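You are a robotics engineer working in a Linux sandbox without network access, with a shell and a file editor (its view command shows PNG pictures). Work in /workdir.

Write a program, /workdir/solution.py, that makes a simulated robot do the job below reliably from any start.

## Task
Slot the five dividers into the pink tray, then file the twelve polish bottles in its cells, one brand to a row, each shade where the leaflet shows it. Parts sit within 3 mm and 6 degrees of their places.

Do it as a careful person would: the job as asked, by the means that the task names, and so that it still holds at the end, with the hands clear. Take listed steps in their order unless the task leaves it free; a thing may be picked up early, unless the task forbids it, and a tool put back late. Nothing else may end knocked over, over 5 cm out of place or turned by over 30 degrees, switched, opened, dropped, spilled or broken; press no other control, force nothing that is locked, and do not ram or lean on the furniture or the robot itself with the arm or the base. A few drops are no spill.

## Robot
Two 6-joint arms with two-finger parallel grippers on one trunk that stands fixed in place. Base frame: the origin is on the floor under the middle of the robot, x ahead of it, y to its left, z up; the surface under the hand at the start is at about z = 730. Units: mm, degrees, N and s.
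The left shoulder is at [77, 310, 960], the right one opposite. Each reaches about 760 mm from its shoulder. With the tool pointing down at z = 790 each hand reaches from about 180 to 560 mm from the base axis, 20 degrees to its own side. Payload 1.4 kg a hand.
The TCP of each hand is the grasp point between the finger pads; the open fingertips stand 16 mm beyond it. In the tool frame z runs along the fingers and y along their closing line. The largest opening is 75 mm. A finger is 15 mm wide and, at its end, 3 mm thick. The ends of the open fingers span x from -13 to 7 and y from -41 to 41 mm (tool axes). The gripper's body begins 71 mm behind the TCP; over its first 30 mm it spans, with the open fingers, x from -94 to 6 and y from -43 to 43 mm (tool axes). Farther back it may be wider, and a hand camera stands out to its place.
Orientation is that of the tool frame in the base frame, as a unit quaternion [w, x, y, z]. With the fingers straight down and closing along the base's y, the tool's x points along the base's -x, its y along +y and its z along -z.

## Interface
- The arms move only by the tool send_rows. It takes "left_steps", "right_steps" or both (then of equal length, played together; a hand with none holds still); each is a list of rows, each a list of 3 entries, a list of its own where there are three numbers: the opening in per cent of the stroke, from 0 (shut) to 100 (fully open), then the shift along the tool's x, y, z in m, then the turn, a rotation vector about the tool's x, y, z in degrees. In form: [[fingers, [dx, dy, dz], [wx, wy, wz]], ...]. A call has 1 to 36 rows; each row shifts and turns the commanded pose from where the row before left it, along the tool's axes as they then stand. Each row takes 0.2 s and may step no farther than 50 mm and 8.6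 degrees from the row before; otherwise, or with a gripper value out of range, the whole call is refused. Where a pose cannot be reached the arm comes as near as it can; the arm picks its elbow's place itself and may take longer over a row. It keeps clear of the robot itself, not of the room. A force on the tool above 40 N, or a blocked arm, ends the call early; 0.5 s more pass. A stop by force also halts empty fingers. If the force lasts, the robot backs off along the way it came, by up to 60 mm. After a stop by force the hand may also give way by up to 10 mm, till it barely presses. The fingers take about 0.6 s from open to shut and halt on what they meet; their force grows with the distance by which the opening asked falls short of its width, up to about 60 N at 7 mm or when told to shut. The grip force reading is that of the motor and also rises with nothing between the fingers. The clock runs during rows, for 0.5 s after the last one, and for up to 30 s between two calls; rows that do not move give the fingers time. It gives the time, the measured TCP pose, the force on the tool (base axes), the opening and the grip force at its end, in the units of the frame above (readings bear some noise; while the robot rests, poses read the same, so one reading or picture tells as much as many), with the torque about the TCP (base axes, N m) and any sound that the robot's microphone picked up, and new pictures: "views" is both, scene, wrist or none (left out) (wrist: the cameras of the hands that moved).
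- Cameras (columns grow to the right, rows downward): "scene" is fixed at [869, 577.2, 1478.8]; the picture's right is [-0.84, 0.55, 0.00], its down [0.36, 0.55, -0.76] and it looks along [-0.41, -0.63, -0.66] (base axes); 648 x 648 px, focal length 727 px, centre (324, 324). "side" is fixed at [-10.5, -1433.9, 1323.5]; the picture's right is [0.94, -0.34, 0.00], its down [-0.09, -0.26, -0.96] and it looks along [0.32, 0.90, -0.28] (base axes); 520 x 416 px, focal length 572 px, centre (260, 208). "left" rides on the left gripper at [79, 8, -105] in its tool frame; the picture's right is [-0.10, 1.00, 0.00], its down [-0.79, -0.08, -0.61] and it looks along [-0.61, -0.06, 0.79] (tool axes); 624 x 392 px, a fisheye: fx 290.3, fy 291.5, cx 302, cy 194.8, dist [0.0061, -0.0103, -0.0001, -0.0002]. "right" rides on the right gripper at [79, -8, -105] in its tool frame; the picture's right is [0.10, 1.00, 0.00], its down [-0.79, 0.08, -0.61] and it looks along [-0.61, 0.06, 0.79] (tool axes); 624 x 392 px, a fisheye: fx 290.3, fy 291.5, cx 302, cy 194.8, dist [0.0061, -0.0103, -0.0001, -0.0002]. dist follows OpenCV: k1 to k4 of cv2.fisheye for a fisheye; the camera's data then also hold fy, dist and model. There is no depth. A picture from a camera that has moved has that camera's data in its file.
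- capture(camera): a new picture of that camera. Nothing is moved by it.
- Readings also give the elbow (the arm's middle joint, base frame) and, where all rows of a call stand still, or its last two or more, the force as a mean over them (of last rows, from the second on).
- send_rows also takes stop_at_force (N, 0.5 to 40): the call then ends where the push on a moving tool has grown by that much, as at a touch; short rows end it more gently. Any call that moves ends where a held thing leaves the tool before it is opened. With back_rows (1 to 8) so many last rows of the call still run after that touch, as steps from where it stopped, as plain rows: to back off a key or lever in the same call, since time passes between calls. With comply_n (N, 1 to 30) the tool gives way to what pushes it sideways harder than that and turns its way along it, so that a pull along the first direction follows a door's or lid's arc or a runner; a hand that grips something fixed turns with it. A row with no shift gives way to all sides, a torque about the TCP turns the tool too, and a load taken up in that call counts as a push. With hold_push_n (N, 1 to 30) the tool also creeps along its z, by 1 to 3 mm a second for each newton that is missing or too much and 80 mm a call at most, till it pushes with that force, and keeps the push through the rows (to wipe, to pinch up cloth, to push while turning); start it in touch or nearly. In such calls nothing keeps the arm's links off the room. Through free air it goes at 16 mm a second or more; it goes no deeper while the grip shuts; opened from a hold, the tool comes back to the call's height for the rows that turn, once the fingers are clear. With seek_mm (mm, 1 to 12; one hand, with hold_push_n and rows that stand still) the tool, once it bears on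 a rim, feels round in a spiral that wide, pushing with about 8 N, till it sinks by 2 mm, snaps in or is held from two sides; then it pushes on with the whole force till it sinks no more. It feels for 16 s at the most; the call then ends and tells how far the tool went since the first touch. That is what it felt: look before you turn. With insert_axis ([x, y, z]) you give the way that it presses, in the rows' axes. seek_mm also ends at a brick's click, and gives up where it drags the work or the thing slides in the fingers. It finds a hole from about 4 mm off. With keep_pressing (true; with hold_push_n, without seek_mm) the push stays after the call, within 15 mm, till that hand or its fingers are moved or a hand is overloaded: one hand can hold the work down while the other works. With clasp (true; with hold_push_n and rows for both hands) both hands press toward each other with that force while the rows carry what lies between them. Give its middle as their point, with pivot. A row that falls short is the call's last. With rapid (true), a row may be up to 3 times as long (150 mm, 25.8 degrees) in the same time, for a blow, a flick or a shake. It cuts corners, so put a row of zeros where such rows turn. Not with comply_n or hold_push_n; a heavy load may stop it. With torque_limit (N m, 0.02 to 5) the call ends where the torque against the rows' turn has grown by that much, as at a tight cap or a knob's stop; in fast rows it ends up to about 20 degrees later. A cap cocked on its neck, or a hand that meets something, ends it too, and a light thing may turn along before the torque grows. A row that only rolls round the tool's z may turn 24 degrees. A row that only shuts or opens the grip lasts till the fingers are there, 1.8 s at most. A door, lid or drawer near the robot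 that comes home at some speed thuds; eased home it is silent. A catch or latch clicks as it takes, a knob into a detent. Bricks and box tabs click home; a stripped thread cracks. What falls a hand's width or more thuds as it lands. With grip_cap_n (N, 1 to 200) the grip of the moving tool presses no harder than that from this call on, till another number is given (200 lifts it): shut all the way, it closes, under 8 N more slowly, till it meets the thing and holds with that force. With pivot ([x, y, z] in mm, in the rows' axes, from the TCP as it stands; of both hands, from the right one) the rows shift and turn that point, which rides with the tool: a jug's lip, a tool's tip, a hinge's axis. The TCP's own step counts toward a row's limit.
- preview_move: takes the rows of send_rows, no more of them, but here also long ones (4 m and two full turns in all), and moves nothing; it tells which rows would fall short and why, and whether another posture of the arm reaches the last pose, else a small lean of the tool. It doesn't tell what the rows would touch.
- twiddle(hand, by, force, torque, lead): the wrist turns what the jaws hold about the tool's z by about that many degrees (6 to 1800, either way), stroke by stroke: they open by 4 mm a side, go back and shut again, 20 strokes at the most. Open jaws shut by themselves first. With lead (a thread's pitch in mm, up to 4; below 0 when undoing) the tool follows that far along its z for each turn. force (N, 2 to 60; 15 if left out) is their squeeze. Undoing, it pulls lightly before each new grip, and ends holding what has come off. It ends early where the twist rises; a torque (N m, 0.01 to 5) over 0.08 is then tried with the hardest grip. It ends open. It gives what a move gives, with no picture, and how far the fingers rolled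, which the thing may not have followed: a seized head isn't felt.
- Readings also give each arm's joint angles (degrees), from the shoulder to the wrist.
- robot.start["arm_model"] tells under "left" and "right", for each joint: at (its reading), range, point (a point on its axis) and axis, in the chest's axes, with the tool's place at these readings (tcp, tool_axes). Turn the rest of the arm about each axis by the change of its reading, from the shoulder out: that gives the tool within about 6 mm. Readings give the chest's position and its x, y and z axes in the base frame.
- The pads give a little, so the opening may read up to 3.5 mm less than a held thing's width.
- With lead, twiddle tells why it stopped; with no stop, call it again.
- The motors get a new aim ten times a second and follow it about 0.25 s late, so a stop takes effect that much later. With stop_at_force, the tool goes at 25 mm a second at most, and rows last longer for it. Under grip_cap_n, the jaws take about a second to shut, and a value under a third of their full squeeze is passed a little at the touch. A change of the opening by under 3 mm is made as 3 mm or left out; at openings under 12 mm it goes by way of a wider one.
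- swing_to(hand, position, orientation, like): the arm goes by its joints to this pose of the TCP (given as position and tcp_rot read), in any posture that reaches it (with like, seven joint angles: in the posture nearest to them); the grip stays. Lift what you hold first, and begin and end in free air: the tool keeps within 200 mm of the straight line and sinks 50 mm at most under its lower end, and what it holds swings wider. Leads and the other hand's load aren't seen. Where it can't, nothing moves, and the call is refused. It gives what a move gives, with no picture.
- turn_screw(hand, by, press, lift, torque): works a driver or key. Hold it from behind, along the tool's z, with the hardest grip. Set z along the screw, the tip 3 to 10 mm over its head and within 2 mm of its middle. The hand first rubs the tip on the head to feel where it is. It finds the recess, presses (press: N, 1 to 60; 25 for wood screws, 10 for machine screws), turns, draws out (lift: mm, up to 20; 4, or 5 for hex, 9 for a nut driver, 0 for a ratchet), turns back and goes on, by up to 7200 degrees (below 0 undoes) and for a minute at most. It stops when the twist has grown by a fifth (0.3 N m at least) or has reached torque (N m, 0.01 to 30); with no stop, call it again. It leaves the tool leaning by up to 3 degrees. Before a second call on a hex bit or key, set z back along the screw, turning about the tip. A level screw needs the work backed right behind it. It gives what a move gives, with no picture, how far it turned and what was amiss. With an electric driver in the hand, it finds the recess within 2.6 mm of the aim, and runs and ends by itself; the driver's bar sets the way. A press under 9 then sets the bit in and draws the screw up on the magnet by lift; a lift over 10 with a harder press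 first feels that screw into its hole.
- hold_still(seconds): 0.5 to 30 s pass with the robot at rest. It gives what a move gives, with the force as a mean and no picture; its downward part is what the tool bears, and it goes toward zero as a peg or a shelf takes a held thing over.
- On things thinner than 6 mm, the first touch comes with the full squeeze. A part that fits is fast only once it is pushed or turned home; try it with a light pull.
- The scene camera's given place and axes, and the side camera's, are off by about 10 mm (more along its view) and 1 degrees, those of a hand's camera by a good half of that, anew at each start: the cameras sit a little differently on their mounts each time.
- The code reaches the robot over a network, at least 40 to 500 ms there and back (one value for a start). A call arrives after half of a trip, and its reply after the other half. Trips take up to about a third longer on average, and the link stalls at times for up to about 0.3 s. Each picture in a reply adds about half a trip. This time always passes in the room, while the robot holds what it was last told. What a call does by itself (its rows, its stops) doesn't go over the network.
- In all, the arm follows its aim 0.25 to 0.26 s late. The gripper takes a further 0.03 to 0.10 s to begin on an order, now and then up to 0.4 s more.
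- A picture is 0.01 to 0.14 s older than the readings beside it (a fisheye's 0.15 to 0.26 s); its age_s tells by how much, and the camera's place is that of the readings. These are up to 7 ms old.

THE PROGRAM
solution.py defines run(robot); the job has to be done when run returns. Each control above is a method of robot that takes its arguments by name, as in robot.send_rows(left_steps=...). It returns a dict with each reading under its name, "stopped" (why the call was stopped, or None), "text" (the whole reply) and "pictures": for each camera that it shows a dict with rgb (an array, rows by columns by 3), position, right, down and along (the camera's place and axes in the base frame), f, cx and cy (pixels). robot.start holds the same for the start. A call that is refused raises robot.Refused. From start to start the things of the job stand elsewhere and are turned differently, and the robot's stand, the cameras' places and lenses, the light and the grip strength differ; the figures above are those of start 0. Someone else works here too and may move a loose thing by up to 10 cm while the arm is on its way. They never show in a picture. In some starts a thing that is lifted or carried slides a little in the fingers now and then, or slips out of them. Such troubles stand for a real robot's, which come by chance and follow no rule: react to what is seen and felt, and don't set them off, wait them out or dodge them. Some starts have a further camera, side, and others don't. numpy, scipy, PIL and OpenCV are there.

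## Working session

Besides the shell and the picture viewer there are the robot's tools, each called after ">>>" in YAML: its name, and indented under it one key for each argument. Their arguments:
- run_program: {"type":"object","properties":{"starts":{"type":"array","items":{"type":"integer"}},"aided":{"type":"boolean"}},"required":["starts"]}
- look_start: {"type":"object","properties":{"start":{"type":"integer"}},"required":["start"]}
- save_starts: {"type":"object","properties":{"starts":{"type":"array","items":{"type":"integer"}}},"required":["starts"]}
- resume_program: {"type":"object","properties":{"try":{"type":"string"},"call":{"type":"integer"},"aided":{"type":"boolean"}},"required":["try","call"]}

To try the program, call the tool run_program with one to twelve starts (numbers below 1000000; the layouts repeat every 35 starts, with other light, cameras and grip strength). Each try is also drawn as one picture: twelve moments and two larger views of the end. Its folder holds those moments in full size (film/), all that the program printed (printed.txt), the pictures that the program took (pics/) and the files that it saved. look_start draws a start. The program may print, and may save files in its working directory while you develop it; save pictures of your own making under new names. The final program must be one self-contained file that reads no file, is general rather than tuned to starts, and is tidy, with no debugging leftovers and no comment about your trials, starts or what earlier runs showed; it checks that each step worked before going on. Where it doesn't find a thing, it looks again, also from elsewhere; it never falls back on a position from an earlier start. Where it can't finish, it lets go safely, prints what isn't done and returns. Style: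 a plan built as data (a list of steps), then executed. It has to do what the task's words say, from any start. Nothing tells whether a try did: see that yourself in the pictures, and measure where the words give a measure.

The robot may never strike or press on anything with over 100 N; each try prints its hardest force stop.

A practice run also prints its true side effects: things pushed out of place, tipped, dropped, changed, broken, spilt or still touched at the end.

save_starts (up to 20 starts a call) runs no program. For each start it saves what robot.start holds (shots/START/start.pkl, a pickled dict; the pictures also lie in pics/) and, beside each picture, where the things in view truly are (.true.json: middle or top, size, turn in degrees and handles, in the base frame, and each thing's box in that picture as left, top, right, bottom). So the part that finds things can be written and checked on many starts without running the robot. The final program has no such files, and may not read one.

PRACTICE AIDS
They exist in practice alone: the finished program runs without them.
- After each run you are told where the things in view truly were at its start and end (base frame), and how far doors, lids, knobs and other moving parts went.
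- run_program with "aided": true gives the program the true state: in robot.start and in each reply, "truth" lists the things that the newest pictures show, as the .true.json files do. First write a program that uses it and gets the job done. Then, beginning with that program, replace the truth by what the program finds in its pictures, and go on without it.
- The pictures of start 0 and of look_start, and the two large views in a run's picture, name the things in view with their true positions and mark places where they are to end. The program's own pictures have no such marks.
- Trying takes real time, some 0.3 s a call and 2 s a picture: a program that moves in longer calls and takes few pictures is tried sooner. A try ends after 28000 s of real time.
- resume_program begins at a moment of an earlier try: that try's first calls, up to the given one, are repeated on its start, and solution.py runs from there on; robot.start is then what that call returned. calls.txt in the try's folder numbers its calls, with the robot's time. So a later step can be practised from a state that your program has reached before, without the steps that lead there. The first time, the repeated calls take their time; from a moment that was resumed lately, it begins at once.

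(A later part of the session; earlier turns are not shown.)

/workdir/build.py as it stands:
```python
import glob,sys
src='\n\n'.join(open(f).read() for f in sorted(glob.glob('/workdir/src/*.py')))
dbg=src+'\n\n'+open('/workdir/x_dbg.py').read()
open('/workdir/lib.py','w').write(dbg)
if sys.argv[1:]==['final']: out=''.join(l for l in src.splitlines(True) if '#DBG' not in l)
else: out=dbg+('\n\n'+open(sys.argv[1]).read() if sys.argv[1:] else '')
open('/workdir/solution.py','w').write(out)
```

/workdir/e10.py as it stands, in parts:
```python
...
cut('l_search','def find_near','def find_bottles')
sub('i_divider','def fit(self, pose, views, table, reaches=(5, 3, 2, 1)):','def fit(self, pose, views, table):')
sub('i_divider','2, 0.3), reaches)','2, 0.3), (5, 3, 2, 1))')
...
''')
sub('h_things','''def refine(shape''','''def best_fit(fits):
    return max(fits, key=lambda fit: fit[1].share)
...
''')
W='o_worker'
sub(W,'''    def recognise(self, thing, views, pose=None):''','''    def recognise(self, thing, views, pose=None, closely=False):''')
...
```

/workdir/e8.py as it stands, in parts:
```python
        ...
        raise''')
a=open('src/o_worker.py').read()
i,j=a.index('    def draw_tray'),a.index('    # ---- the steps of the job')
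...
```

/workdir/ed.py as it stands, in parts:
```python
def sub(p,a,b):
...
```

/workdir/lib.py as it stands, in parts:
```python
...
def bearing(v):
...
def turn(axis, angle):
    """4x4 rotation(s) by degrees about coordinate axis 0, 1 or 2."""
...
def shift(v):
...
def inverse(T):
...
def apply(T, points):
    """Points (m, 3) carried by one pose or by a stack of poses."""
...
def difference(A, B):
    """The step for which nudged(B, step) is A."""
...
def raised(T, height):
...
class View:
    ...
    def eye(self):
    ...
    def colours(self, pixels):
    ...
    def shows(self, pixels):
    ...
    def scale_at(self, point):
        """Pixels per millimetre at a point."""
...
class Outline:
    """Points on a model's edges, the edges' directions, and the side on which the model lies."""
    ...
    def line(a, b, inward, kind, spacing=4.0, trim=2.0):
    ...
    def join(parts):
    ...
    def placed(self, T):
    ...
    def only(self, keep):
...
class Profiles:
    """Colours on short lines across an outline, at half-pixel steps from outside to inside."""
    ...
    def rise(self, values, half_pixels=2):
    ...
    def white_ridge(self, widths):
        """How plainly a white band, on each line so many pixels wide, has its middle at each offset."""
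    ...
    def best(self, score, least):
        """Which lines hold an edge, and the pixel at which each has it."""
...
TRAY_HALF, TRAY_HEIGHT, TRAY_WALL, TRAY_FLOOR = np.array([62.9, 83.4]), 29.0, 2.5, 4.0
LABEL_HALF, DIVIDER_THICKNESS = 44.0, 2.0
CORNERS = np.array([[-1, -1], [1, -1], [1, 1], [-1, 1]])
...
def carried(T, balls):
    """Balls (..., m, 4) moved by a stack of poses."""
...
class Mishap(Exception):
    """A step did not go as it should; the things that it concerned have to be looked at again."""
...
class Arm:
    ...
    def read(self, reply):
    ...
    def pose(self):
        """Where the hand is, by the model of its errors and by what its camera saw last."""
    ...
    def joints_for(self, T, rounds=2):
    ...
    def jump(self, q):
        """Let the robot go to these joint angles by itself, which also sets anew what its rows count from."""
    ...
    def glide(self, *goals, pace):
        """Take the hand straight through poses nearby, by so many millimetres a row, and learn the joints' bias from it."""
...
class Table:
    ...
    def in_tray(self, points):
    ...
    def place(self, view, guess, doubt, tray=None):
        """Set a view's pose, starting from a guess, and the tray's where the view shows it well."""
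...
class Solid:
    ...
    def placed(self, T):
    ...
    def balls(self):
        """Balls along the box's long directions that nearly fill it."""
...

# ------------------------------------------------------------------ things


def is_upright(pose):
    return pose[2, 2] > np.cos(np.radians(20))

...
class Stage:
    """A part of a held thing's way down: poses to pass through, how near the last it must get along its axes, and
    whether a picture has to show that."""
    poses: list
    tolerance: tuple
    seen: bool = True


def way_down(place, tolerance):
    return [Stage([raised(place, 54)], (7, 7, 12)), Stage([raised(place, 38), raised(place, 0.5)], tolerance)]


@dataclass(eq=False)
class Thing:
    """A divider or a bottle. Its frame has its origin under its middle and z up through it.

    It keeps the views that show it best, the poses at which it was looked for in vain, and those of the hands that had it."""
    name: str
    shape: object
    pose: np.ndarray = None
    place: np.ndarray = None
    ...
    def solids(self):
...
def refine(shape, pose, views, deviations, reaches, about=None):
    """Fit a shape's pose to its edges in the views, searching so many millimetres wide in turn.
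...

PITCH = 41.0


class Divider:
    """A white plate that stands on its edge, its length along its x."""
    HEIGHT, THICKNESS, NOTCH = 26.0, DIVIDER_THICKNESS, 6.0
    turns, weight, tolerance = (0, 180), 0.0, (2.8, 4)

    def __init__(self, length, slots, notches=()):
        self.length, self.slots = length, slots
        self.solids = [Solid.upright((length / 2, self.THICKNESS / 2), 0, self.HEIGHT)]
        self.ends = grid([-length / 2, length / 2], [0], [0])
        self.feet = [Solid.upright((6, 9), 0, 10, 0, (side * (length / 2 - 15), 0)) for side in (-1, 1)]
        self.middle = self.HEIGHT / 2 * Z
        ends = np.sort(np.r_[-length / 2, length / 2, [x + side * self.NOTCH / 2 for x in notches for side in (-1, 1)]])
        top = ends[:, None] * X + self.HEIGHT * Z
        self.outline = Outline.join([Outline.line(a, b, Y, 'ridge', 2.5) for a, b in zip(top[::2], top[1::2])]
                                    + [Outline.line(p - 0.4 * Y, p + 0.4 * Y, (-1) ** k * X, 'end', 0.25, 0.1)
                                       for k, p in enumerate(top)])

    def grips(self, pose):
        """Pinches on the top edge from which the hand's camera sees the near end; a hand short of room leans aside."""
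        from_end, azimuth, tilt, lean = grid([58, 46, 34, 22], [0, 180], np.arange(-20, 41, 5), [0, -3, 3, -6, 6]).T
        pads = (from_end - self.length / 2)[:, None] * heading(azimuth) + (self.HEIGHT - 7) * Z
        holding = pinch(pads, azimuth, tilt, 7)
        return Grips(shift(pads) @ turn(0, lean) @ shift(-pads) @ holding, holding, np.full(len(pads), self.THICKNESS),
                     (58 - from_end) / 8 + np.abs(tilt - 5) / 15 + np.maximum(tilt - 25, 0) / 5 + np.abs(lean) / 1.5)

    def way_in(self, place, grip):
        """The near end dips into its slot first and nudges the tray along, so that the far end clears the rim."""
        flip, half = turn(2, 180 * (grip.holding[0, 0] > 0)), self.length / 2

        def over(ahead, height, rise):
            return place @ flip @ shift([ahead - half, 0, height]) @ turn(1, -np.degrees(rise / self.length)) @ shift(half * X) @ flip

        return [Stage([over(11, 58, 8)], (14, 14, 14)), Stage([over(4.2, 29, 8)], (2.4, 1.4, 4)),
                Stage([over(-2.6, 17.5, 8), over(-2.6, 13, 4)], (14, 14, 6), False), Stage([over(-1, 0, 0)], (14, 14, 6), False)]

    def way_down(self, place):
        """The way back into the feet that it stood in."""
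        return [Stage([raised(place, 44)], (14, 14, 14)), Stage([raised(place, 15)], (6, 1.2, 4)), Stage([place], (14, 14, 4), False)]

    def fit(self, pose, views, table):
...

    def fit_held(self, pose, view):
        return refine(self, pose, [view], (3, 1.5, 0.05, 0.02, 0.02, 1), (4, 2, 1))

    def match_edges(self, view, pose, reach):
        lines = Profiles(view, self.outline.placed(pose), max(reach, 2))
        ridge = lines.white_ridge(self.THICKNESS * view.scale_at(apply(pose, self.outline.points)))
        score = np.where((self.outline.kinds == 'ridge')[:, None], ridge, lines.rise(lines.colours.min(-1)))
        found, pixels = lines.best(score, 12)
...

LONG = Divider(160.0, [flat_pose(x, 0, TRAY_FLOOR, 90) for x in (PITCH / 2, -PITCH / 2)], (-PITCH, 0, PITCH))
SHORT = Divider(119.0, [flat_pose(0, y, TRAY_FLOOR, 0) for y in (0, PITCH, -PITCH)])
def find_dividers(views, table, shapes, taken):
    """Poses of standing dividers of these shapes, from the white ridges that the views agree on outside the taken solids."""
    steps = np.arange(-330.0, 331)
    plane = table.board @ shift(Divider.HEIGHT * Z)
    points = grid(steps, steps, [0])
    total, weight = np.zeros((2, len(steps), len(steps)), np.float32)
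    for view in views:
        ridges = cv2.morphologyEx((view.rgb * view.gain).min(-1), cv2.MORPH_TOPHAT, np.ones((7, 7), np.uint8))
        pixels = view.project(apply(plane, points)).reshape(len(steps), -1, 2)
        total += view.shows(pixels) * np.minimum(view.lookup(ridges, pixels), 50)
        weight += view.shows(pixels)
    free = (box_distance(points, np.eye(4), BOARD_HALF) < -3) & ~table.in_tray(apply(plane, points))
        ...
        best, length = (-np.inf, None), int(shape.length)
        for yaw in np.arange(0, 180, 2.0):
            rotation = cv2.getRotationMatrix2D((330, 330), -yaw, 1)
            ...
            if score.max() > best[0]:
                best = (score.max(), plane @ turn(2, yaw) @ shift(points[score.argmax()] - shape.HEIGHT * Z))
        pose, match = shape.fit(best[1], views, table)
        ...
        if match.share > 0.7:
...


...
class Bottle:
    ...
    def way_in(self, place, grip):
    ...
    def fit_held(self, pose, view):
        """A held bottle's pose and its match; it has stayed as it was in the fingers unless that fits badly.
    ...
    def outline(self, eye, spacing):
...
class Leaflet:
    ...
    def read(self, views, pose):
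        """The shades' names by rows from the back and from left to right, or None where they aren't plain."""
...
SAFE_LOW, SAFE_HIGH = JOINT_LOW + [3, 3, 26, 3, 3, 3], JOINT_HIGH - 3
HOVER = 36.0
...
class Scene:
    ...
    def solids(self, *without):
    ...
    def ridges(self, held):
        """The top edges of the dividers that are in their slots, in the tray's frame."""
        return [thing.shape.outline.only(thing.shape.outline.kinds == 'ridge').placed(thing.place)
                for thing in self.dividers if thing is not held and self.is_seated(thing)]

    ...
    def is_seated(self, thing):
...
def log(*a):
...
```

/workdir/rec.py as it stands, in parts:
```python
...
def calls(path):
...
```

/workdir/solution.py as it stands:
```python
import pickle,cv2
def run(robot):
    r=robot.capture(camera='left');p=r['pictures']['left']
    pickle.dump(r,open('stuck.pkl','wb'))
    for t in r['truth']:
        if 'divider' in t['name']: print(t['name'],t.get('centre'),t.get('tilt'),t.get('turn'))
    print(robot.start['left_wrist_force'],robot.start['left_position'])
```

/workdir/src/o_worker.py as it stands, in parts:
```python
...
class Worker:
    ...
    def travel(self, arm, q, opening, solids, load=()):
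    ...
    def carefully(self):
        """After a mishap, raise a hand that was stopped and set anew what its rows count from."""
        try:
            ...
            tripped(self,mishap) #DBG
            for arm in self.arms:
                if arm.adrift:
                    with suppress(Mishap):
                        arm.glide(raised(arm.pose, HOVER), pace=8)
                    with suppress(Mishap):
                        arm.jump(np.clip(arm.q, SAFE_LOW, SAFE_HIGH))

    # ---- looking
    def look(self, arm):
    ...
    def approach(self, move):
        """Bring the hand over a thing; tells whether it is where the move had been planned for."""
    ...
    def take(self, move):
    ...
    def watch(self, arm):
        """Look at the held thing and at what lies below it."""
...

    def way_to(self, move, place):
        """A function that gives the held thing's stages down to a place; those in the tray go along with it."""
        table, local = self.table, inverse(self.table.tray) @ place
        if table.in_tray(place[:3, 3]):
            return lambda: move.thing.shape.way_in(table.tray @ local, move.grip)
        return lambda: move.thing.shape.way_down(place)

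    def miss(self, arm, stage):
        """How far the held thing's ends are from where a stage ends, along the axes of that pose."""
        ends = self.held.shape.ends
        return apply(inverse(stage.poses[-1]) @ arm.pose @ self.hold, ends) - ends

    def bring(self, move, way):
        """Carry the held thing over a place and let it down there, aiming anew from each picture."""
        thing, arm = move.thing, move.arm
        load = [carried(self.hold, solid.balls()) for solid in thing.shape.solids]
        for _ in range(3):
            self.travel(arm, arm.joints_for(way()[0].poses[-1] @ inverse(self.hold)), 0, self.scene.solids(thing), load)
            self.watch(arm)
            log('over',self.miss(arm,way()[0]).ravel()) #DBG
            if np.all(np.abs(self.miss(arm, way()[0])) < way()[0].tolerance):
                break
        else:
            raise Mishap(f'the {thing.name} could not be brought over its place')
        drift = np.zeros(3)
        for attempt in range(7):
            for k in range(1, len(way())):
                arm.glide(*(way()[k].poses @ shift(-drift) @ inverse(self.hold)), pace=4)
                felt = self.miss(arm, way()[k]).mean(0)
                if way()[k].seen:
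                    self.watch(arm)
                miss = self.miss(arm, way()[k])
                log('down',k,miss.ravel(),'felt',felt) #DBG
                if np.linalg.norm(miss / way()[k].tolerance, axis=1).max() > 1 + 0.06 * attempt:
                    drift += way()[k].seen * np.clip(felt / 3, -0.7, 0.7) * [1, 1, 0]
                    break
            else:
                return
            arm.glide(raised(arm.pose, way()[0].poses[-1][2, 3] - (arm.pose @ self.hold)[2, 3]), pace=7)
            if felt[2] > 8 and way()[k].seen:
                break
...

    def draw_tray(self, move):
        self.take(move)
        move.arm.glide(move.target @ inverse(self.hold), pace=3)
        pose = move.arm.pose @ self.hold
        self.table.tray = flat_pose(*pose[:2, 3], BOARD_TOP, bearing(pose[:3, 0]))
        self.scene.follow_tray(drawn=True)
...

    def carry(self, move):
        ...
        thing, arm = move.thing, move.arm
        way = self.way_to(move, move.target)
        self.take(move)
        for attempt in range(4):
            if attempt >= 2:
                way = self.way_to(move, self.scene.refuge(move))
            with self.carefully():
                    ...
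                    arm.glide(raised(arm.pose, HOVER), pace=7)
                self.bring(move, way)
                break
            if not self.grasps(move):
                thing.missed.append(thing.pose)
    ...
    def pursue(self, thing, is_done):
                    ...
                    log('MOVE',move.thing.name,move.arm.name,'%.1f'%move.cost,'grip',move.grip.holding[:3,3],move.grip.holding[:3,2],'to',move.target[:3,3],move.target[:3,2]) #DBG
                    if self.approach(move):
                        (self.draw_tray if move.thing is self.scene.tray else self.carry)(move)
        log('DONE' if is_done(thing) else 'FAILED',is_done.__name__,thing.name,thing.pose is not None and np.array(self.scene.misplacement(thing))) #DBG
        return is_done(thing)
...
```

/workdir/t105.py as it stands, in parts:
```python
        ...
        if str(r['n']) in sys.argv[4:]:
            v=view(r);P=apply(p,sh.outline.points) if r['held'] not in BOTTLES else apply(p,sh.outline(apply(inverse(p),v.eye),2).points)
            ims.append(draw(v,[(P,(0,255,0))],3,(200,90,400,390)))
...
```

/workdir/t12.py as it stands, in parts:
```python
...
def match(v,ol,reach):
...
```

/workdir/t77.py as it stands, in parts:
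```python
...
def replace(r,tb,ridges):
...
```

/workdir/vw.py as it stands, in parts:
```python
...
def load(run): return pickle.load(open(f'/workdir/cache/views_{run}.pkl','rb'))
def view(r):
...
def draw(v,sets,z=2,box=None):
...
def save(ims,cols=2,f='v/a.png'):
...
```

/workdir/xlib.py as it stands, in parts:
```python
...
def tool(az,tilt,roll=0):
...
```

```bash
cd /workdir && export OMP_NUM_THREADS=1 OPENBLAS_NUM_THREADS=1; python3 build.py >/dev/null; cat > t110.py <<'E'
"""held short dividers relative to the tray: believed against truth (from the long dividers)"""
import sys
from vw import *
np.set_printoptions(precision=1,suppress=True,linewidth=220)
for run in sys.argv[1:]:
    A=load(run);H=dict(pickle.load(open(f'cache/truth_{run}.pkl','rb')));out={}
    for r in A:
        if r['held'] and 'short' in r['held']:
            p=r['tool']@r['hold'];b=apply(inverse(r['t1']),apply(p,SHORT.middle))
            L=[t for t in H[r['n']] if t['name']=='long divider'];S=max([t for t in H[r['n']] if t['name']=='short divider'],key=lambda t:t['centre'][2])
            if len(L)<2: continue
            c=np.mean([t['centre'] for t in L],0);yaw=bearing(r['t1'][:3,0])-bearing(r['board'][:3,0])
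            e=(np.array(S['centre'])-c)@turn(2,yaw)[:3,:3]+17*Z
            out.setdefault(r['held'],[]).append(e-b)
            if len(sys.argv)==2: print(r['n'],r['held'],'believed',b,'true',e,'diff',e-b,'lean %.1f'%np.degrees(p[2,1]),S['tilt'])
    print(run,*[np.mean(v,0) for v in out.values()])
E
python3 t110.py 028_start374; python3 t110.py 028_start365 028_start368 028_start372 028_start378; python3 - <<'E'
import pickle,cv2
r=pickle.load(open('/workdir/runs/029_start374/stuck.pkl','rb'));im=r['pictures']['left']['rgb']
cv2.imwrite('/workdir/v/a.png',cv2.resize(im[0:220,150:450,::-1],None,fx=5,fy=5,interpolation=cv2.INTER_CUBIC))
E
```

```text
90 short divider 1 believed [12.   2.1 77.1] true [10.5  2.4 79. ] diff [-1.5  0.3  1.9] lean 0.1 4
92 short divider 1 believed [ 6.1  4.  50.7] true [ 4.5  4.5 52. ] diff [-1.6  0.5  1.3] lean 0.2 4
95 short divider 1 believed [ 4.2  2.7 50.1] true [ 2.5  3.5 52. ] diff [-1.7  0.8  1.9] lean 0.3 4
98 short divider 1 believed [ 2.   2.8 78. ] true [ 0.5  3.5 80. ] diff [-1.4  0.7  2. ] lean 0.0 2
100 short divider 1 believed [ 4.5  1.3 51.4] true [ 3.5  1.5 53. ] diff [-1.   0.1  1.6] lean -0.0 3
103 short divider 1 believed [ 4.9  4.1 50.2] true [ 3.5  4.5 52. ] diff [-1.3  0.4  1.8] lean 0.0 4
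106 short divider 1 believed [ 4.3  3.7 78. ] true [ 2.5  4.5 80. ] diff [-1.7  0.7  2. ] lean 0.3 3
108 short divider 1 believed [ 4.3  3.3 50.8] true [ 2.5  3.5 52. ] diff [-1.8  0.2  1.2] lean 0.3 3
111 short divider 1 believed [ 4.2  3.3 77. ] true [ 2.5  4.  79. ] diff [-1.6  0.7  2. ] lean -0.0 2
113 short divider 1 believed [ 3.8  4.8 49.5] true [ 2.6  6.  51. ] diff [-1.3  1.2  1.5] lean -0.3 3
116 short divider 1 believed [ 3.1  2.8 48.4] true [ 1.5  4.  50. ] diff [-1.6  1.2  1.6] lean -0.1 3
119 short divider 1 believed [ 1.6  2.7 78.8] true [-0.5  3.  80. ] diff [-2.1  0.3  1.2] lean 0.0 2
121 short divider 1 believed [ 9.9  1.6 78.6] true [ 8.5  2.9 80. ] diff [-1.3  1.3  1.4] lean 0.5 4
123 short divider 1 believed [ 4.7  2.7 50.6] true [ 3.5  3.  52. ] diff [-1.2  0.3  1.4] lean 0.1 3
126 short divider 1 believed [ 2.8  3.9 76.3] true [ 0.6  5.  78. ] diff [-2.3  1.1  1.7] lean -0.0 2
128 short divider 1 believed [ 3.8  2.6 49.7] true [ 1.5  4.  51. ] diff [-2.3  1.4  1.3] lean -0.2 3
131 short divider 1 believed [ 3.9  3.2 77.3] true [ 1.5  4.  79. ] diff [-2.4  0.8  1.7] lean 0.4 3
133 short divider 1 believed [ 3.3  1.9 50.6] true [ 1.5  3.  52. ] diff [-1.7  1.1  1.4] lean 0.3 3
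136 short divider 1 believed [ 1.8  2.5 77. ] true [-0.5  3.  79. ] diff [-2.3  0.5  2. ] lean -0.2 2
138 short divider 1 believed [ 3.1  2.1 50.5] true [ 0.5  3.  52. ] diff [-2.6  0.9  1.5] lean 0.1 3
141 short divider 1 believed [ 1.   3.3 77.5] true [-1.5  4.  79. ] diff [-2.4  0.7  1.5] lean -0.4 2
143 short divider 1 believed [ 2.9  2.2 48.8] true [ 0.5  3.  50. ] diff [-2.3  0.8  1.2] lean 0.3 3
146 short divider 1 believed [ 4.1  2.3 78.8] true [ 2.5  3.  80. ] diff [-1.6  0.6  1.2] lean 0.1 2
148 short divider 1 believed [ 3.3  2.9 46.6] true [ 1.5  4.  48. ] diff [-1.8  1.1  1.4] lean 0.1 3
160 short divider 2 believed [ 7.  38.5 76.9] true [ 5.9 38.9 78. ] diff [-1.1  0.5  1.1] lean -0.2 3
162 short divider 2 believed [ 4.7 41.6 50.4] true [ 4. 42. 51.] diff [-0.6  0.3  0.6] lean -0.0 4
165 short divider 2 believed [ 3.4 42.4 77.9] true [ 3. 43. 79.] diff [-0.4  0.6  1.1] lean -0.3 3
167 short divider 2 believed [ 5.7 40.9 51.2] true [ 5.  40.9 52. ] diff [-0.7  0.1  0.8] lean 0.1 4
170 short divider 2 believed [ 2.4 42.6 48.7] true [ 2. 43. 49.] diff [-0.4  0.4  0.3] lean -0.1 4
182 short divider 3 believed [  8.8 -44.4  78. ] true [  8.8 -44.1  79. ] diff [0.1 0.3 1. ] lean -0.2 4
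184 short divider 3 believed [  5.2 -43.5  50.8] true [  4.8 -43.1  51. ] diff [-0.4  0.4  0.2] lean 0.2 4
187 short divider 3 believed [  3.4 -41.5  51. ] true [  2.9 -41.   52. ] diff [-0.6  0.4  1. ] lean 0.0 4
028_start374 [-1.8  0.7  1.6] [-0.6  0.4  0.8] [-0.3  0.4  0.7]
028_start365 [-0.6  0.2  0.9] [ 0.1  0.7 -0.1] [ 0.3  0.1 -0.2]
028_start368 [ 0.3 -0.  -0.7] [ 1.4  0.1 -0.9] [ 0.7 -0.5  0.1]
028_start372 [-0.2  0.5  0.5] [-0.6  0.2  1.4] [-1.1 -0.2  0.5]
028_start378 [-0.1 -1.1  0.3] [-0.4 -0.1  1. ] [-0.7 -0.3  1. ]
```

View /workdir/v/a.png

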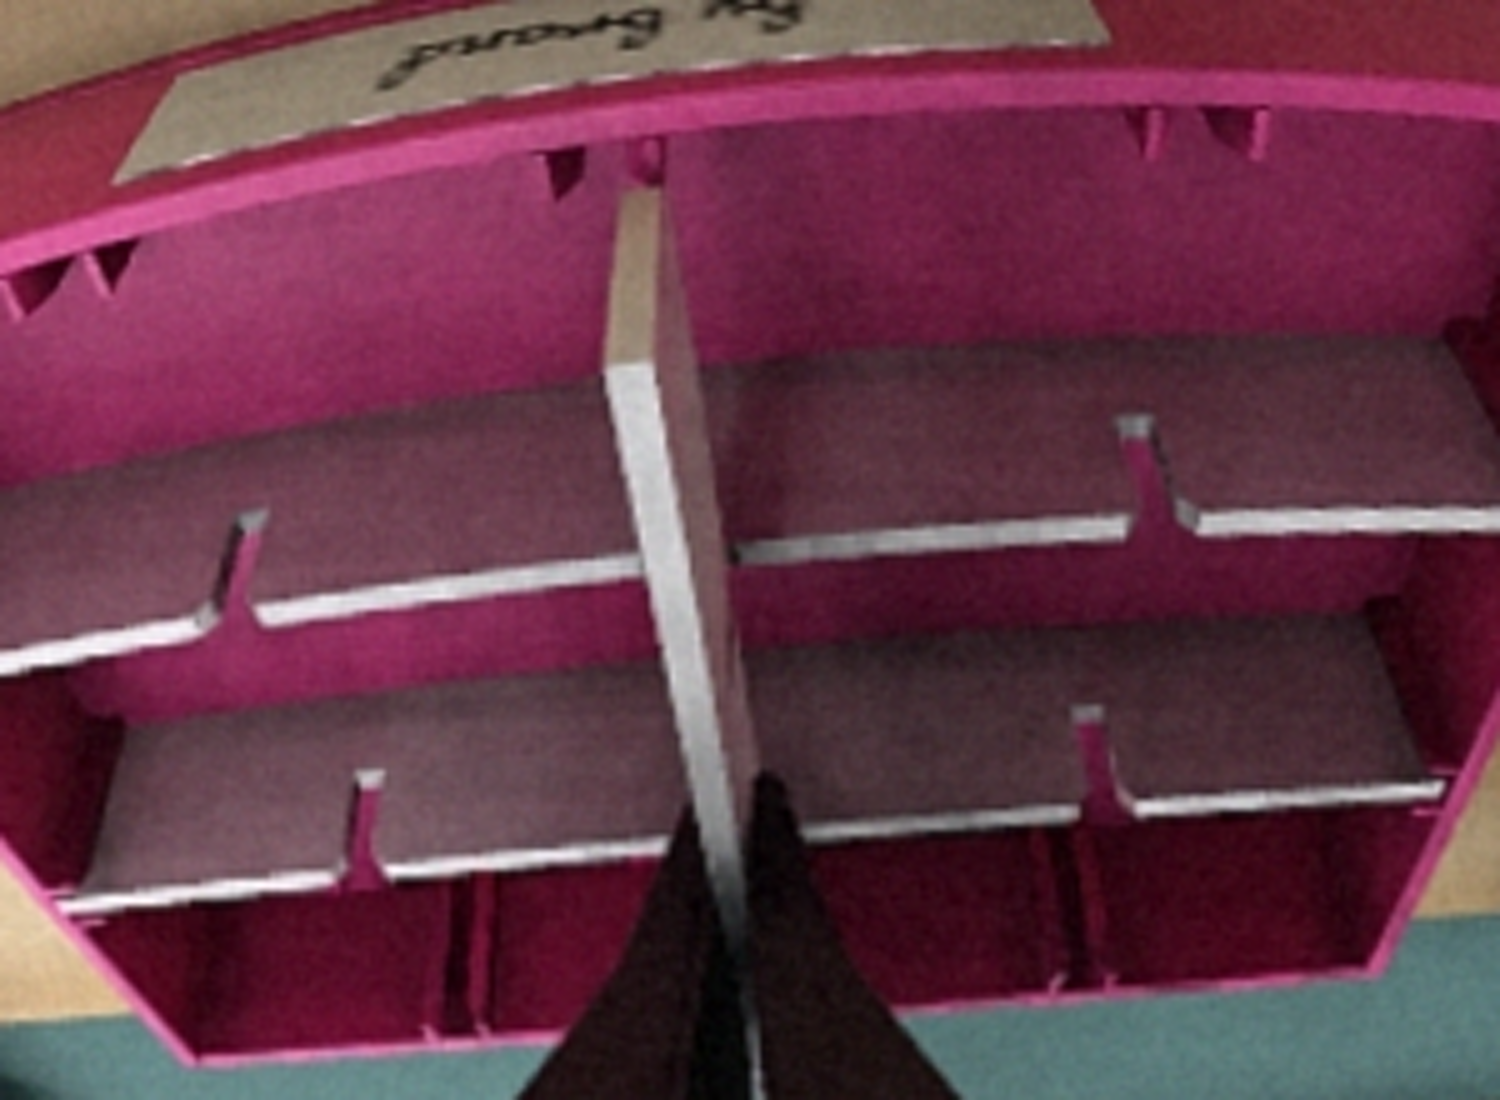

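```bash
cd /workdir && export OMP_NUM_THREADS=1 OPENBLAS_NUM_THREADS=1; cat src/m_space.py | sed -n 60,147p; cat ed.py; python3 - <<'E'
import pickle,glob,re,collections
C=collections.Counter()
for p in sorted(glob.glob('runs/02[2-8]*/calls.pkl')):
    f=open(p,'rb')
    while True:
        try:n,k,r=pickle.load(f)
        except Exception:break
        for l in r.get('text','').split('\n'):
            if not re.match(r'(time_s|left_|right_|chest|(left|right) joints allow)',l): C[(n,bool(r.get('stopped')),re.sub(r'[-\d.]+','#',l)[:170])]+=1
for k,v in C.most_common(25): print(v,k)
E
```

```text
    return backward(arm.side, hand_pose(shoulder(arm.side) + 290 * heading(outward) + 20 * Z, outward))


def vantage(arm, point, azimuth, distance, tilt, solids, screens=()):
    """Joint angles near the wishes at which the hand's camera sees a point past the screens, or None."""
    swing, lean, farther, roll = grid(np.arange(-90, 91, 15), np.arange(-20, 61, 10), [0, 40, 80, 140], np.arange(-60, 61, 30)).T
    poses = hand_pose(0 * X, azimuth + swing, lean) @ nudged(np.eye(4), roll[:, None] * np.r_[0, 0, 0, SIGHT])
    eyes = point - (distance + farther)[:, None] * (poses[:, :3, :3] @ SIGHT)
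    q = arm.joints_for(shift(eyes - poses[:, :3, :3] @ arm.mount[:3, 3]) @ poses)
    cost = strain(q) + np.abs(swing) / 20 + np.abs(lean - tilt) / 12 + farther / 30 + np.abs(roll) / 40
    share = np.linspace(0.15, 0.9, 12)[:, None]
    beams = np.concatenate([point + share * (eyes[:, None] - point), np.broadcast_to(22 * (1 - share), (len(q), 12, 1))], -1)
    cost += np.clip(-clearance(beams, screens), 0, 15) / 3
    order = np.argsort(cost)[:np.isfinite(cost).sum()]
    for first in range(0, len(order), 100):
        batch = q[order[first:first + 100]]
        free = batch[room(arm, batch, STROKE, solids) > TRAVEL_ROOM]
        if len(free):
            return free[0]
    return None


@dataclass
class Move:
    """How a thing gets somewhere: by which arm, in which grip, and to which pose."""
    thing: Thing
    arm: Arm
    grip: Grips
    target: np.ndarray
    cost: float

    def sweep(self):
        """Balls that fill the hand where it takes the thing and where it leaves it, and the thing there."""
        tools = np.array([self.thing.pose @ self.grip.taking, self.target @ self.grip.holding])
        hand = carried(np.concatenate([tools, raised(tools, HOVER)]), hand_balls(self.arm.side, self.grip.opening))
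        return np.vstack([*hand, *(solid.placed(self.target).balls() for solid in self.thing.shape.solids)])


def reach_costs(arms, tools, wanted):
    """Rough cost, for each arm, of reaching tool poses; only the wanted ones are examined."""
    wanted = np.broadcast_to(wanted, (len(arms),) + tools.shape[:-2])
    costs = np.full(wanted.shape, np.inf)
    for arm, cost, chosen in zip(arms, costs, wanted):
        cost[chosen] = strain(arm.joints_for(tools[chosen], 0))
    return costs


def work_costs(arms, tools, openings, solids, wanted):
    """Cost, for each arm, of working at tool poses among the solids, and of hovering over them."""
    wanted, openings = np.broadcast_to(wanted, (len(arms),) + tools.shape[:-2]), np.broadcast_to(openings, tools.shape[:-2])
    costs = np.full((len(arms), openings.size), np.inf)
    tools, openings = tools.reshape(-1, 4, 4), openings.ravel()
    for arm, cost, chosen in zip(arms, costs, wanted):
        chosen = np.flatnonzero(chosen)
        for batch in np.array_split(chosen, len(chosen) // 300 + 1):
            cost[batch] = 0
            for height in (0, HOVER):
                if len(batch):
                    q = arm.joints_for(raised(tools[batch], height))
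                    cost[batch] += strain(q) / 2
                    q, batch = q[np.isfinite(cost[batch])], batch[np.isfinite(cost[batch])]
                if len(batch):
                    least = room(arm, q, openings[batch], solids)
                    cost[batch] += np.where(least < 1.5, np.inf, 8 * np.exp(-np.abs(least) / 4))
                    batch = batch[np.isfinite(cost[batch])]
    return costs.reshape(wanted.shape)


def choose_move(arms, thing, grips, picks, targets, solids, onward=None):
    """The easiest move to one of the targets, or None.

    picks is the cost of taking the thing by each arm in each grip, onward that of finishing from the target."""
    ends = [picks] if onward is None else [picks, onward]
    wanted = np.isfinite(ends).any(0)[:, None]

    def totals(costs):
        return sum((end[:, None] + costs).min((0, 2)) for end in ends)

    rough = np.concatenate([totals(reach_costs(arms, batch[:, None] @ grips.holding, wanted))
                            for batch in np.array_split(targets, len(targets) // 100 + 1)])
    order = np.argsort(rough)[:np.isfinite(rough).sum()]
    for batch in np.array_split(order, len(order) // 16 + 1)[:12] if len(order) else ():
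        costs = work_costs(arms, targets[batch, None] @ grips.holding, grips.opening, solids, wanted)
        best = totals(costs).argmin()
        if np.isfinite(totals(costs)[best]):
            arm, grip = np.unravel_index((picks + costs[:, best]).argmin(), picks.shape)
            return Move(thing, arms[arm], grips[grip], targets[batch[best]], totals(costs)[best])
    return None
def sub(p,a,b):
    p=p if p.endswith('.py') else p+'.py'
    p=p if '/' in p or p.startswith('x_') else 'src/'+p
    s=open(p).read();assert s.count(a)==1,(p,a,s.count(a));open(p,'w').write(s.replace(a,b))
4982 ('capture', False, 'taken')
2 ('send_rows', False, 'right hand out of reach, approached as far as the arm can: row # (row #: joint # at its end (# is at the shoulder); short by # mm and # degrees)')
1 ('send_rows', False, "left hand out of reach, approached as far as the arm can: row # (row #: the arm would meet the robot's body; short by # mm and # degrees)")
1 ('send_rows', True, 'stopped in row # (left hand): the held thing left the tool; the commanded pose is now the measured one')
1 ('send_rows', True, 'stopped in row # (right hand): the held thing left the tool; the commanded pose is now the measured one')
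```

```bash
cd /workdir && export OMP_NUM_THREADS=1 OPENBLAS_NUM_THREADS=1; grep -l "left the tool" runs/02[2-8]*/printed.txt; cp -r src src_bak8; cat > e11.py <<'E'
from ed import sub
# both arms are re-based after a stop
sub('o_worker','''        """After a mishap, raise a hand that was stopped and set anew what its rows count from."""''','''        """After a mishap, raise a hand that was stopped; a stop changes what the rows of both hands count from."""''')
sub('o_worker','''            for arm in self.arms:
                if arm.adrift:
                    with suppress(Mishap):
                        arm.glide(raised(arm.pose, HOVER), pace=8)
                    with suppress(Mishap):
                        arm.jump(np.clip(arm.q, SAFE_LOW, SAFE_HIGH))
''','''            stopped = [arm for arm in self.arms if arm.adrift]
            for arm in stopped:
                with suppress(Mishap):
                    arm.glide(raised(arm.pose, HOVER), pace=8)
            for arm in self.arms if stopped else ():
                with suppress(Mishap):
                    arm.jump(np.clip(arm.q, SAFE_LOW, SAFE_HIGH))
''')
# the way is fixed in the tray's frame before the next look
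sub('o_worker','''    def draw_tray(self, move):
        self.take(move)
''','''    def draw_tray(self, move):
        if not self.approach(move):
            return
        self.take(move)
''')
sub('o_worker','''        way = self.way_to(move, move.target)
        self.take(move)
''','''        way = self.way_to(move, move.target)
        if not self.approach(move):
            return
        self.take(move)
''')
sub('o_worker','''                    if self.approach(move):
                        (self.draw_tray if move.thing is self.scene.tray else self.carry)(move)
''','''                    (self.draw_tray if move.thing is self.scene.tray else self.carry)(move)
''')
s=open('src/o_worker.py').read()
a=s.index('    def way_to(self');b=s.index('    def draw_tray')
s=s[:a]+'''    def way_to(self, move, place):
        """A function that gives the held thing's way down to a place; one in the tray goes along with it."""
        table, local = self.table, inverse(self.table.tray) @ place
        if table.in_tray(place[:3, 3]):
            return lambda: move.thing.shape.way_in(table.tray @ local, move.grip)
        return lambda: move.thing.shape.way_down(place)

    def miss(self, arm, stage):
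        """How far the held thing's ends are from where a stage ends, along the axes of that pose."""
        ends = self.held.shape.ends
        return apply(inverse(stage.poses[-1]) @ arm.pose @ self.hold, ends) - ends

    def bring(self, move, way):
        """Carry the held thing over a place, aiming anew from each picture."""
        thing, arm = move.thing, move.arm
        load = [carried(self.hold, solid.balls()) for solid in thing.shape.solids]
        for _ in range(3):
            self.travel(arm, arm.joints_for(way().over.poses[-1] @ inverse(self.hold)), 0, self.scene.solids(thing), load)
            self.watch(arm)
            log('over',self.miss(arm,way().over).ravel()) #DBG
            if np.all(np.abs(self.miss(arm, way().over)) < way().over.tolerance):
                return
        raise Mishap(f'the {thing.name} could not be brought over its place')

    def back_up(self, arm, way):
        arm.glide(raised(arm.pose, way.over.poses[-1][2, 3] - (arm.pose @ self.hold)[2, 3]), pace=7)

    def sound(self, arm, way):
        """Touch down with the held thing where the height is known, to learn how far it has slid in the fingers."""
        arm.glide(*(way.sounding.poses @ inverse(self.hold)), pace=4)
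        self.look(arm)
        slide = self.miss(arm, way.sounding).mean(0)[2] - PRESS
        log('sound %.1f'%slide) #DBG
        if slide < MOST_SLIDE:
            self.hold = inverse(arm.pose) @ raised(arm.pose @ self.hold, -slide)
        self.back_up(arm, way)

    def lower(self, arm, way):
        """Let the held thing down stage by stage; where one is missed, go back up and aim anew."""
        drift = np.zeros(3)
        for attempt in range(7):
            for k in range(len(way().stages)):
                stage = way().stages[k]
                arm.glide(*(stage.poses @ shift(-drift) @ inverse(self.hold)), pace=4)
                felt = self.miss(arm, stage).mean(0)
                if stage.seen:
                    self.watch(arm)
                miss = self.miss(arm, way().stages[k])
                log('down',k+1,miss.ravel(),'felt',felt) #DBG
                if np.linalg.norm(miss / stage.tolerance, axis=1).max() > 1 + 0.06 * attempt:
                    break
            else:
                return
            self.back_up(arm, way())
            if stage.seen and felt[2] > MOST_SLIDE:
                break
            if felt[2] > 3.5:
                if way().sounding:
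                    self.sound(arm, way())
                self.watch(arm)
            elif stage.seen:
                drift += np.clip(felt / 3, -0.7, 0.7) * [1, 1, 0]
        raise Mishap(f'the {self.held.name} would not go in')

'''+s[b:]
open('src/o_worker.py','w').write(s)
sub('o_worker','''                self.bring(move, way)
''','''                self.bring(move, way)
                self.lower(arm, way)
''')
sub('h_things','''    poses: list
    tolerance: tuple
    seen: bool = True


def way_down(place, tolerance):
    return [Stage([raised(place, 54)], (7, 7, 12)), Stage([raised(place, 38), raised(place, 0.5)], tolerance)]
''','''    poses: list
    tolerance: tuple = (14, 14, 14)
    seen: bool = True


@dataclass
class Way:
    """A held thing's way down from over its place, and a stage that would press it by PRESS on something level."""
    over: Stage
    stages: list
    sounding: Stage = None


def way_down(place, tolerance):
    return Way(Stage([raised(place, 54)], (7, 7, 12)), [Stage([raised(place, 38), raised(place, 0.5)], tolerance)],
               Stage([raised(place, 38), raised(place, -PRESS)]))
''')
sub('h_things','''# ------------------------------------------------------------------ things

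''','''# ------------------------------------------------------------------ things

PRESS, MOST_SLIDE = 3.0, 14.0

''')
sub('i_divider','''        return [Stage([over(11, 58, 8)], (14, 14, 14)), Stage([over(4.2, 29, 8)], (2.4, 1.4, 4)),
                Stage([over(-2.6, 17.5, 8), over(-2.6, 13, 4)], (14, 14, 6), False), Stage([over(-1, 0, 0)], (14, 14, 6), False)]
''','''        return Way(Stage([over(11, 58, 8)]),
                   [Stage([over(4.2, 29, 8)], (2.4, 1.4, 4)), Stage([over(-2.6, 17.5, 8), over(-2.6, 13, 4)], (14, 14, 6), False),
                    Stage([over(-1, 0, 0)], (14, 14, 6), False)],
                   Stage([over(-9, 44, 10), over(-9, TRAY_HEIGHT - TRAY_FLOOR - 0.5 - PRESS, 10)]))
''')
sub('i_divider','''        return [Stage([raised(place, 44)], (14, 14, 14)), Stage([raised(place, 15)], (6, 1.2, 4)), Stage([place], (14, 14, 4), False)]
''','''        return Way(Stage([raised(place, 44)]), [Stage([raised(place, 15)], (6, 1.2, 4)), Stage([place], (14, 14, 4), False)])
''')
E
python3 e11.py; grep -n "refine(" src/*.py | cut -c1-150; grep -n "way_in\|way_down\|Stage" src/*.py t56.py | grep -v "^src/[hio]_"
```

```text
runs/024_start5/printed.txt
runs/028_start368/printed.txt
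src/h_things.py:88:def refine(shape, pose, views, deviations, reaches, about=None):
src/i_divider.py:51:                return refine(self, slot, views, (0.7, 0.7, 3, 0.02, 2, 0.3), (5, 3, 2, 1))
src/i_divider.py:53:        return refine(self, level, views, (6, 6, 0.05, 0.02, 0.02, 6), (5, 3, 2, 1))
src/i_divider.py:56:        return refine(self, pose, [view], (3, 1.5, 0.05, 0.02, 0.02, 1), (4, 2, 1))
src/j_bottle.py:158:        resting, rest_match = refine(self, rest, views, flat, reaches, about)
src/j_bottle.py:160:            propped, match = refine(self, pose, views, leaning, reaches, about)
src/j_bottle.py:188:        firm = refine(self, pose, [view], (0.7, 0.5, 0.5, 0.2, 0.3, 0.2), (3, 2, 1.5, 1), view.tool)
src/j_bottle.py:191:        slips = [refine(self, view.tool @ turn(1, swing) @ inverse(view.tool) @ pose, [view], (3, 0.7, 5, 0.5, 6, 0.5),
src/j_bottle.py:214:            own, match = refine(self, pose, [view], (0.7, 0.7, 0.05, 0.02, 0.02, 0.02), (1.5, 1))
src/k_leaflet.py:44:        pose, match = refine(self, best[1], views, (10, 10, 1, 0.2, 0.7, 3), (12, 8, 5, 3, 2), best[1] @ inverse(self.FOOT))
src/k_leaflet.py:54:            own, match = refine(self, pose, [view], (2, 2, 0.5, 0.1, 0.1, 0.3), (3, 2))
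src/j_bottle.py:140:    def way_in(self, place, grip):
src/j_bottle.py:141:        return way_down(place, (1.3, 1.3, 4))
src/j_bottle.py:143:    def way_down(self, place):
src/j_bottle.py:144:        return way_down(place, (8, 8, 4))
```

```bash
cd /workdir && export OMP_NUM_THREADS=1 OPENBLAS_NUM_THREADS=1; cp lib.py lib_old.py; cat > e12.py <<'E'
from ed import sub
sub('i_divider','''PITCH = 41.0


class Divider:
    """A white plate that stands on its edge, its length along its x."""
    HEIGHT, THICKNESS, NOTCH = 26.0, DIVIDER_THICKNESS, 6.0
''','''PITCH, DIVIDER_HEIGHT, NOTCH = 41.0, 26.0, 6.0


class Ridge:
    """The top of a divider as pictures show it: a white band, or its edge on one side, and the ends of its pieces."""

    def __init__(self, length, notches, side=0):
        ends = np.sort(np.r_[-length / 2, length / 2, [x + way * NOTCH / 2 for x in notches for way in (-1, 1)]])
        top = ends[:, None] * X + DIVIDER_HEIGHT * Z
        pieces = (top + side * DIVIDER_THICKNESS / 2 * Y).reshape(-1, 2, 3)
        self.band = Outline.join([Outline.line(a, b, -side * Y if side else Y, 'edge' if side else 'ridge', 2.5) for a, b in pieces])
        self.outline = Outline.join([self.band, *(Outline.line(p - 0.4 * Y, p + 0.4 * Y, (-1) ** k * X, 'edge', 0.25, 0.1)
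                                                  for k, p in enumerate(top))])

    def match_edges(self, view, pose, reach):
        lines = Profiles(view, self.outline.placed(pose), max(reach, 2))
        ridge = lines.white_ridge(DIVIDER_THICKNESS * view.scale_at(apply(pose, self.outline.points)))
        score = np.where((self.outline.kinds == 'ridge')[:, None], ridge, lines.rise(lines.colours.min(-1)))
        found, pixels = lines.best(score, 12)
        return self.outline.points[found], pixels[found], lines.normals[found], view.shows(lines.pixels).sum()


class Divider:
    """A white plate that stands on its edge, its length along its x."""
''')
s=open('src/i_divider.py').read()
a=s.index('        ends = np.sort(np.r_[-length / 2, length / 2, [x + side');b=s.index('    def grips')
s=s[:a]+'''        self.ridge, *self.ridge_edges = (Ridge(length, notches, side) for side in (0, 1, -1))

'''+s[b:]
a=s.index('    def fit_held');b=s.index('LONG = Divider')
s=s[:a]+'''    def fit_held(self, pose, view):
        """Seen nearly edge-on, the ridge merges with the plate's near face, so its farther edge is taken."""
        farther = self.ridge_edges[int(apply(inverse(pose), view.eye)[1] > 0)]
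        return refine(farther, pose, [view], (3, 1.5, 0.05, 0.02, 0.02, 1), (8, 4, 2, 1))


'''+s[b:]
s=s.replace('self.HEIGHT','DIVIDER_HEIGHT').replace('Divider.HEIGHT','DIVIDER_HEIGHT').replace('shape.HEIGHT','DIVIDER_HEIGHT').replace('self.THICKNESS','DIVIDER_THICKNESS')
s=s.replace('refine(self, slot','refine(self.ridge, slot').replace('refine(self, level','refine(self.ridge, level')
open('src/i_divider.py','w').write(s)
sub('n_scene','''        return [thing.shape.outline.only(thing.shape.outline.kinds == 'ridge').placed(thing.place)
                for thing in self.dividers if thing is not held and self.is_seated(thing)]''','''        return [thing.shape.ridge.band.placed(thing.place) for thing in self.dividers if thing is not held and self.is_seated(thing)]''')
E
python3 e12.py; python3 build.py; sed -i 's/sh.outline.points/sh.ridge.outline.points/' t105.py; cat > t111.py <<'E'
"""held divider fit, old against new, from the nominal hold"""
import sys,lib_old
from vw import *
np.set_printoptions(precision=2,suppress=True,linewidth=220)
for run in sys.argv[1:]:
    A=load(run);last=None;out={}
    for r in A:
        if r['held'] and 'divider' in r['held']:
            if r['held']!=last: h0=r['hold']
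            v=view(r);p=v.tool@h0;row=[]
            for L in (lib_old,sys.modules['lib']):
                q,m=(L.LONG if 'long' in r['held'] else L.SHORT).fit_held(p,v);d=difference(inverse(p)@q,np.eye(4));sg=np.sign(h0[1,1]);row+=[d[0],d[1]*sg,d[5],m.found/max(m.expected,1)]
            out.setdefault((r['arm'],r['held']),[]).append(row)
        last=r['held']
    print(run)
    for k,v in out.items(): v=np.array(v);print('  ',k[0][0],k[1][0]+k[1][-1],len(v),'old',v.mean(0)[:4],v.std(0)[:3],' new',v.mean(0)[4:],v.std(0)[4:7])
E
python3 t111.py 028_start374 028_start365 028_start372 028_start378 028_start381 027_start0 027_start29
```

```text
028_start374
   l l1 11 old [ 0.04  0.89 -0.3   0.37] [0.1  0.82 0.3 ]  new [0.07 0.32 0.03 0.59] [0.07 0.98 0.19]
   l l2 3 old [ 0.   -0.29  0.17  0.82] [0.01 0.22 0.16]  new [ 0.01 -0.46  0.26  1.  ] [0.02 0.05 0.04]
   l s1 24 old [ 0.29 -0.41  0.31  0.95] [0.13 0.06 0.08]  new [ 0.29 -0.67  0.39  0.95] [0.13 0.03 0.04]
   l s2 5 old [-0.05 -0.29  0.24  0.94] [0.01 0.02 0.02]  new [-0.06 -0.6   0.24  0.97] [0.02 0.02 0.03]
   l s3 3 old [-0.19 -0.26  0.12  0.84] [0.   0.03 0.03]  new [-0.22 -0.56  0.22  0.9 ] [0.01 0.02 0.02]
028_start365
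   l l1 2 old [-1.99  0.07  0.11  1.  ] [0.   0.04 0.03]  new [-1.99 -0.28  0.08  1.  ] [0. 0. 0.]
   l l2 2 old [ 0.58 -0.02  0.12  0.95] [0.   0.01 0.01]  new [ 0.58 -0.32  0.13  1.  ] [0.01 0.   0.  ]
   l s1 2 old [-0.   -0.18  0.03  0.93] [0.01 0.03 0.05]  new [-0.03 -0.43  0.18  0.93] [0.01 0.01 0.  ]
   l s2 2 old [ 0.31 -0.11 -0.03  1.  ] [0.01 0.01 0.01]  new [ 0.3  -0.38  0.12  0.97] [0.01 0.01 0.03]
   l s3 2 old [-0.45 -0.01  0.04  0.94] [0.01 0.01 0.02]  new [-0.43 -0.39  0.02  0.97] [0. 0. 0.]
028_start372
   l l1 6 old [-0.39  0.23  0.05  1.  ] [0.   0.02 0.02]  new [-0.38 -0.14  0.05  1.  ] [0.   0.01 0.01]
   r l2 2 old [-0.64  0.16 -0.04  0.93] [0.01 0.05 0.03]  new [-0.62  0.29 -0.22  1.  ] [0.01 0.01 0.01]
   l s1 3 old [ 0.87  0.04 -0.04  0.96] [0.01 0.01 0.01]  new [ 0.88 -0.31 -0.05  0.98] [0.01 0.02 0.02]
   l s2 2 old [-0.77 -0.05 -0.04  1.  ] [0.02 0.03 0.02]  new [-0.8  -0.4  -0.03  1.  ] [0.01 0.05 0.05]
   l s3 2 old [ 0.13  0.01 -0.03  0.97] [0.02 0.01 0.02]  new [ 0.12 -0.35 -0.05  0.97] [0.02 0.03 0.04]
028_start378
   r l1 2 old [ 0.14 -0.16  0.1   0.41] [0.1  0.02 0.04]  new [0.15 0.09 0.02 1.  ] [0.08 0.05 0.05]
   r l2 8 old [ 0.47 -0.08  0.04  0.29] [0.26 0.38 0.21]  new [0.42 0.39 0.08 0.92] [0.22 0.04 0.02]
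   r s1 3 old [ 0.37 -0.07  0.21  0.65] [0.03 0.03 0.03]  new [0.36 0.21 0.09 1.  ] [0.03 0.03 0.05]
   r s2 2 old [0.65 0.13 0.23 0.74] [0.03 0.04 0.17]  new [0.65 0.27 0.07 1.  ] [0.03 0.04 0.03]
   r s3 2 old [0.3  0.02 0.21 0.91] [0.   0.01 0.01]  new [0.28 0.3  0.17 0.97] [0.   0.04 0.04]
028_start381
   l l1 96 old [-0.19  0.15 -0.03  0.58] [1.6  0.36 0.19]  new [-0.09 -0.39  0.04  0.68] [1.81 0.48 0.14]
027_start0
   l l1 8 old [ 0.41  0.68 -0.22  0.45] [0.45 0.69 0.22]  new [-0.06  1.45 -0.63  0.66] [0.   0.02 0.02]
   l l2 2 old [ 0.06  0.55 -0.28  0.44] [0.11 0.7  0.3 ]  new [ 0.18 -0.47  0.09  0.81] [0.   0.01 0.  ]
   r s1 2 old [-0.96  0.04 -0.1   0.82] [0.01 0.05 0.07]  new [-0.97  0.37 -0.04  0.92] [0.01 0.01 0.  ]
   l s2 4 old [0.86 0.08 0.08 0.95] [0.01 0.13 0.14]  new [ 0.87 -0.37  0.04  0.92] [0.01 0.02 0.02]
   r s3 3 old [-0.43  0.25 -0.    0.88] [0.02 0.11 0.09]  new [-0.43  0.37 -0.15  0.98] [0.01 0.07 0.08]
027_start29
   l l1 4 old [-0.98  0.05  0.08  1.  ] [0.03 0.03 0.02]  new [-1.   -0.22  0.1   1.  ] [0.02 0.02 0.02]
   l l2 2 old [ 0.27 -0.03  0.1   0.95] [0.   0.02 0.01]  new [ 0.27 -0.36  0.1   1.  ] [0.   0.01 0.01]
   l s1 3 old [-0.54 -0.15  0.09  1.02] [0.01 0.02 0.02]  new [-0.54 -0.47  0.07  0.96] [0.01 0.02 0.03]
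   l s2 2 old [ 0.27 -0.05  0.09  0.94] [0.   0.03 0.03]  new [ 0.27 -0.36  0.14  0.94] [0.   0.03 0.02]
   l s3 2 old [-0.01 -0.13  0.09  0.97] [0.   0.01 0.03]  new [ 0.01 -0.46  0.1   1.  ] [0.   0.07 0.09]
```

```bash
cd /workdir && export OMP_NUM_THREADS=1 OPENBLAS_NUM_THREADS=1; cat > t112.py <<'E'
import sys
from vw import *
ims=[]
for a in sys.argv[1:]:
    run,n=a.split(':');A=[r for r in load(run) if r['held']];r=min(A,key=lambda r:abs(r['n']-int(n)));h0=[x for x in A if x['held']==r['held']][0]['hold']
    v=view(r);sh=LONG if 'long' in r['held'] else SHORT;p=r['tool']@h0;q,m=sh.fit_held(p,v)
    ims.append(draw(v,[(apply(q,sh.ridge.outline.points),(0,255,0))],5,(265,10,345,200)))
save(ims,4)
E
python3 t112.py 028_start374:35 028_start374:40 027_start0:50 027_start0:56
```

```text
(no output)
```

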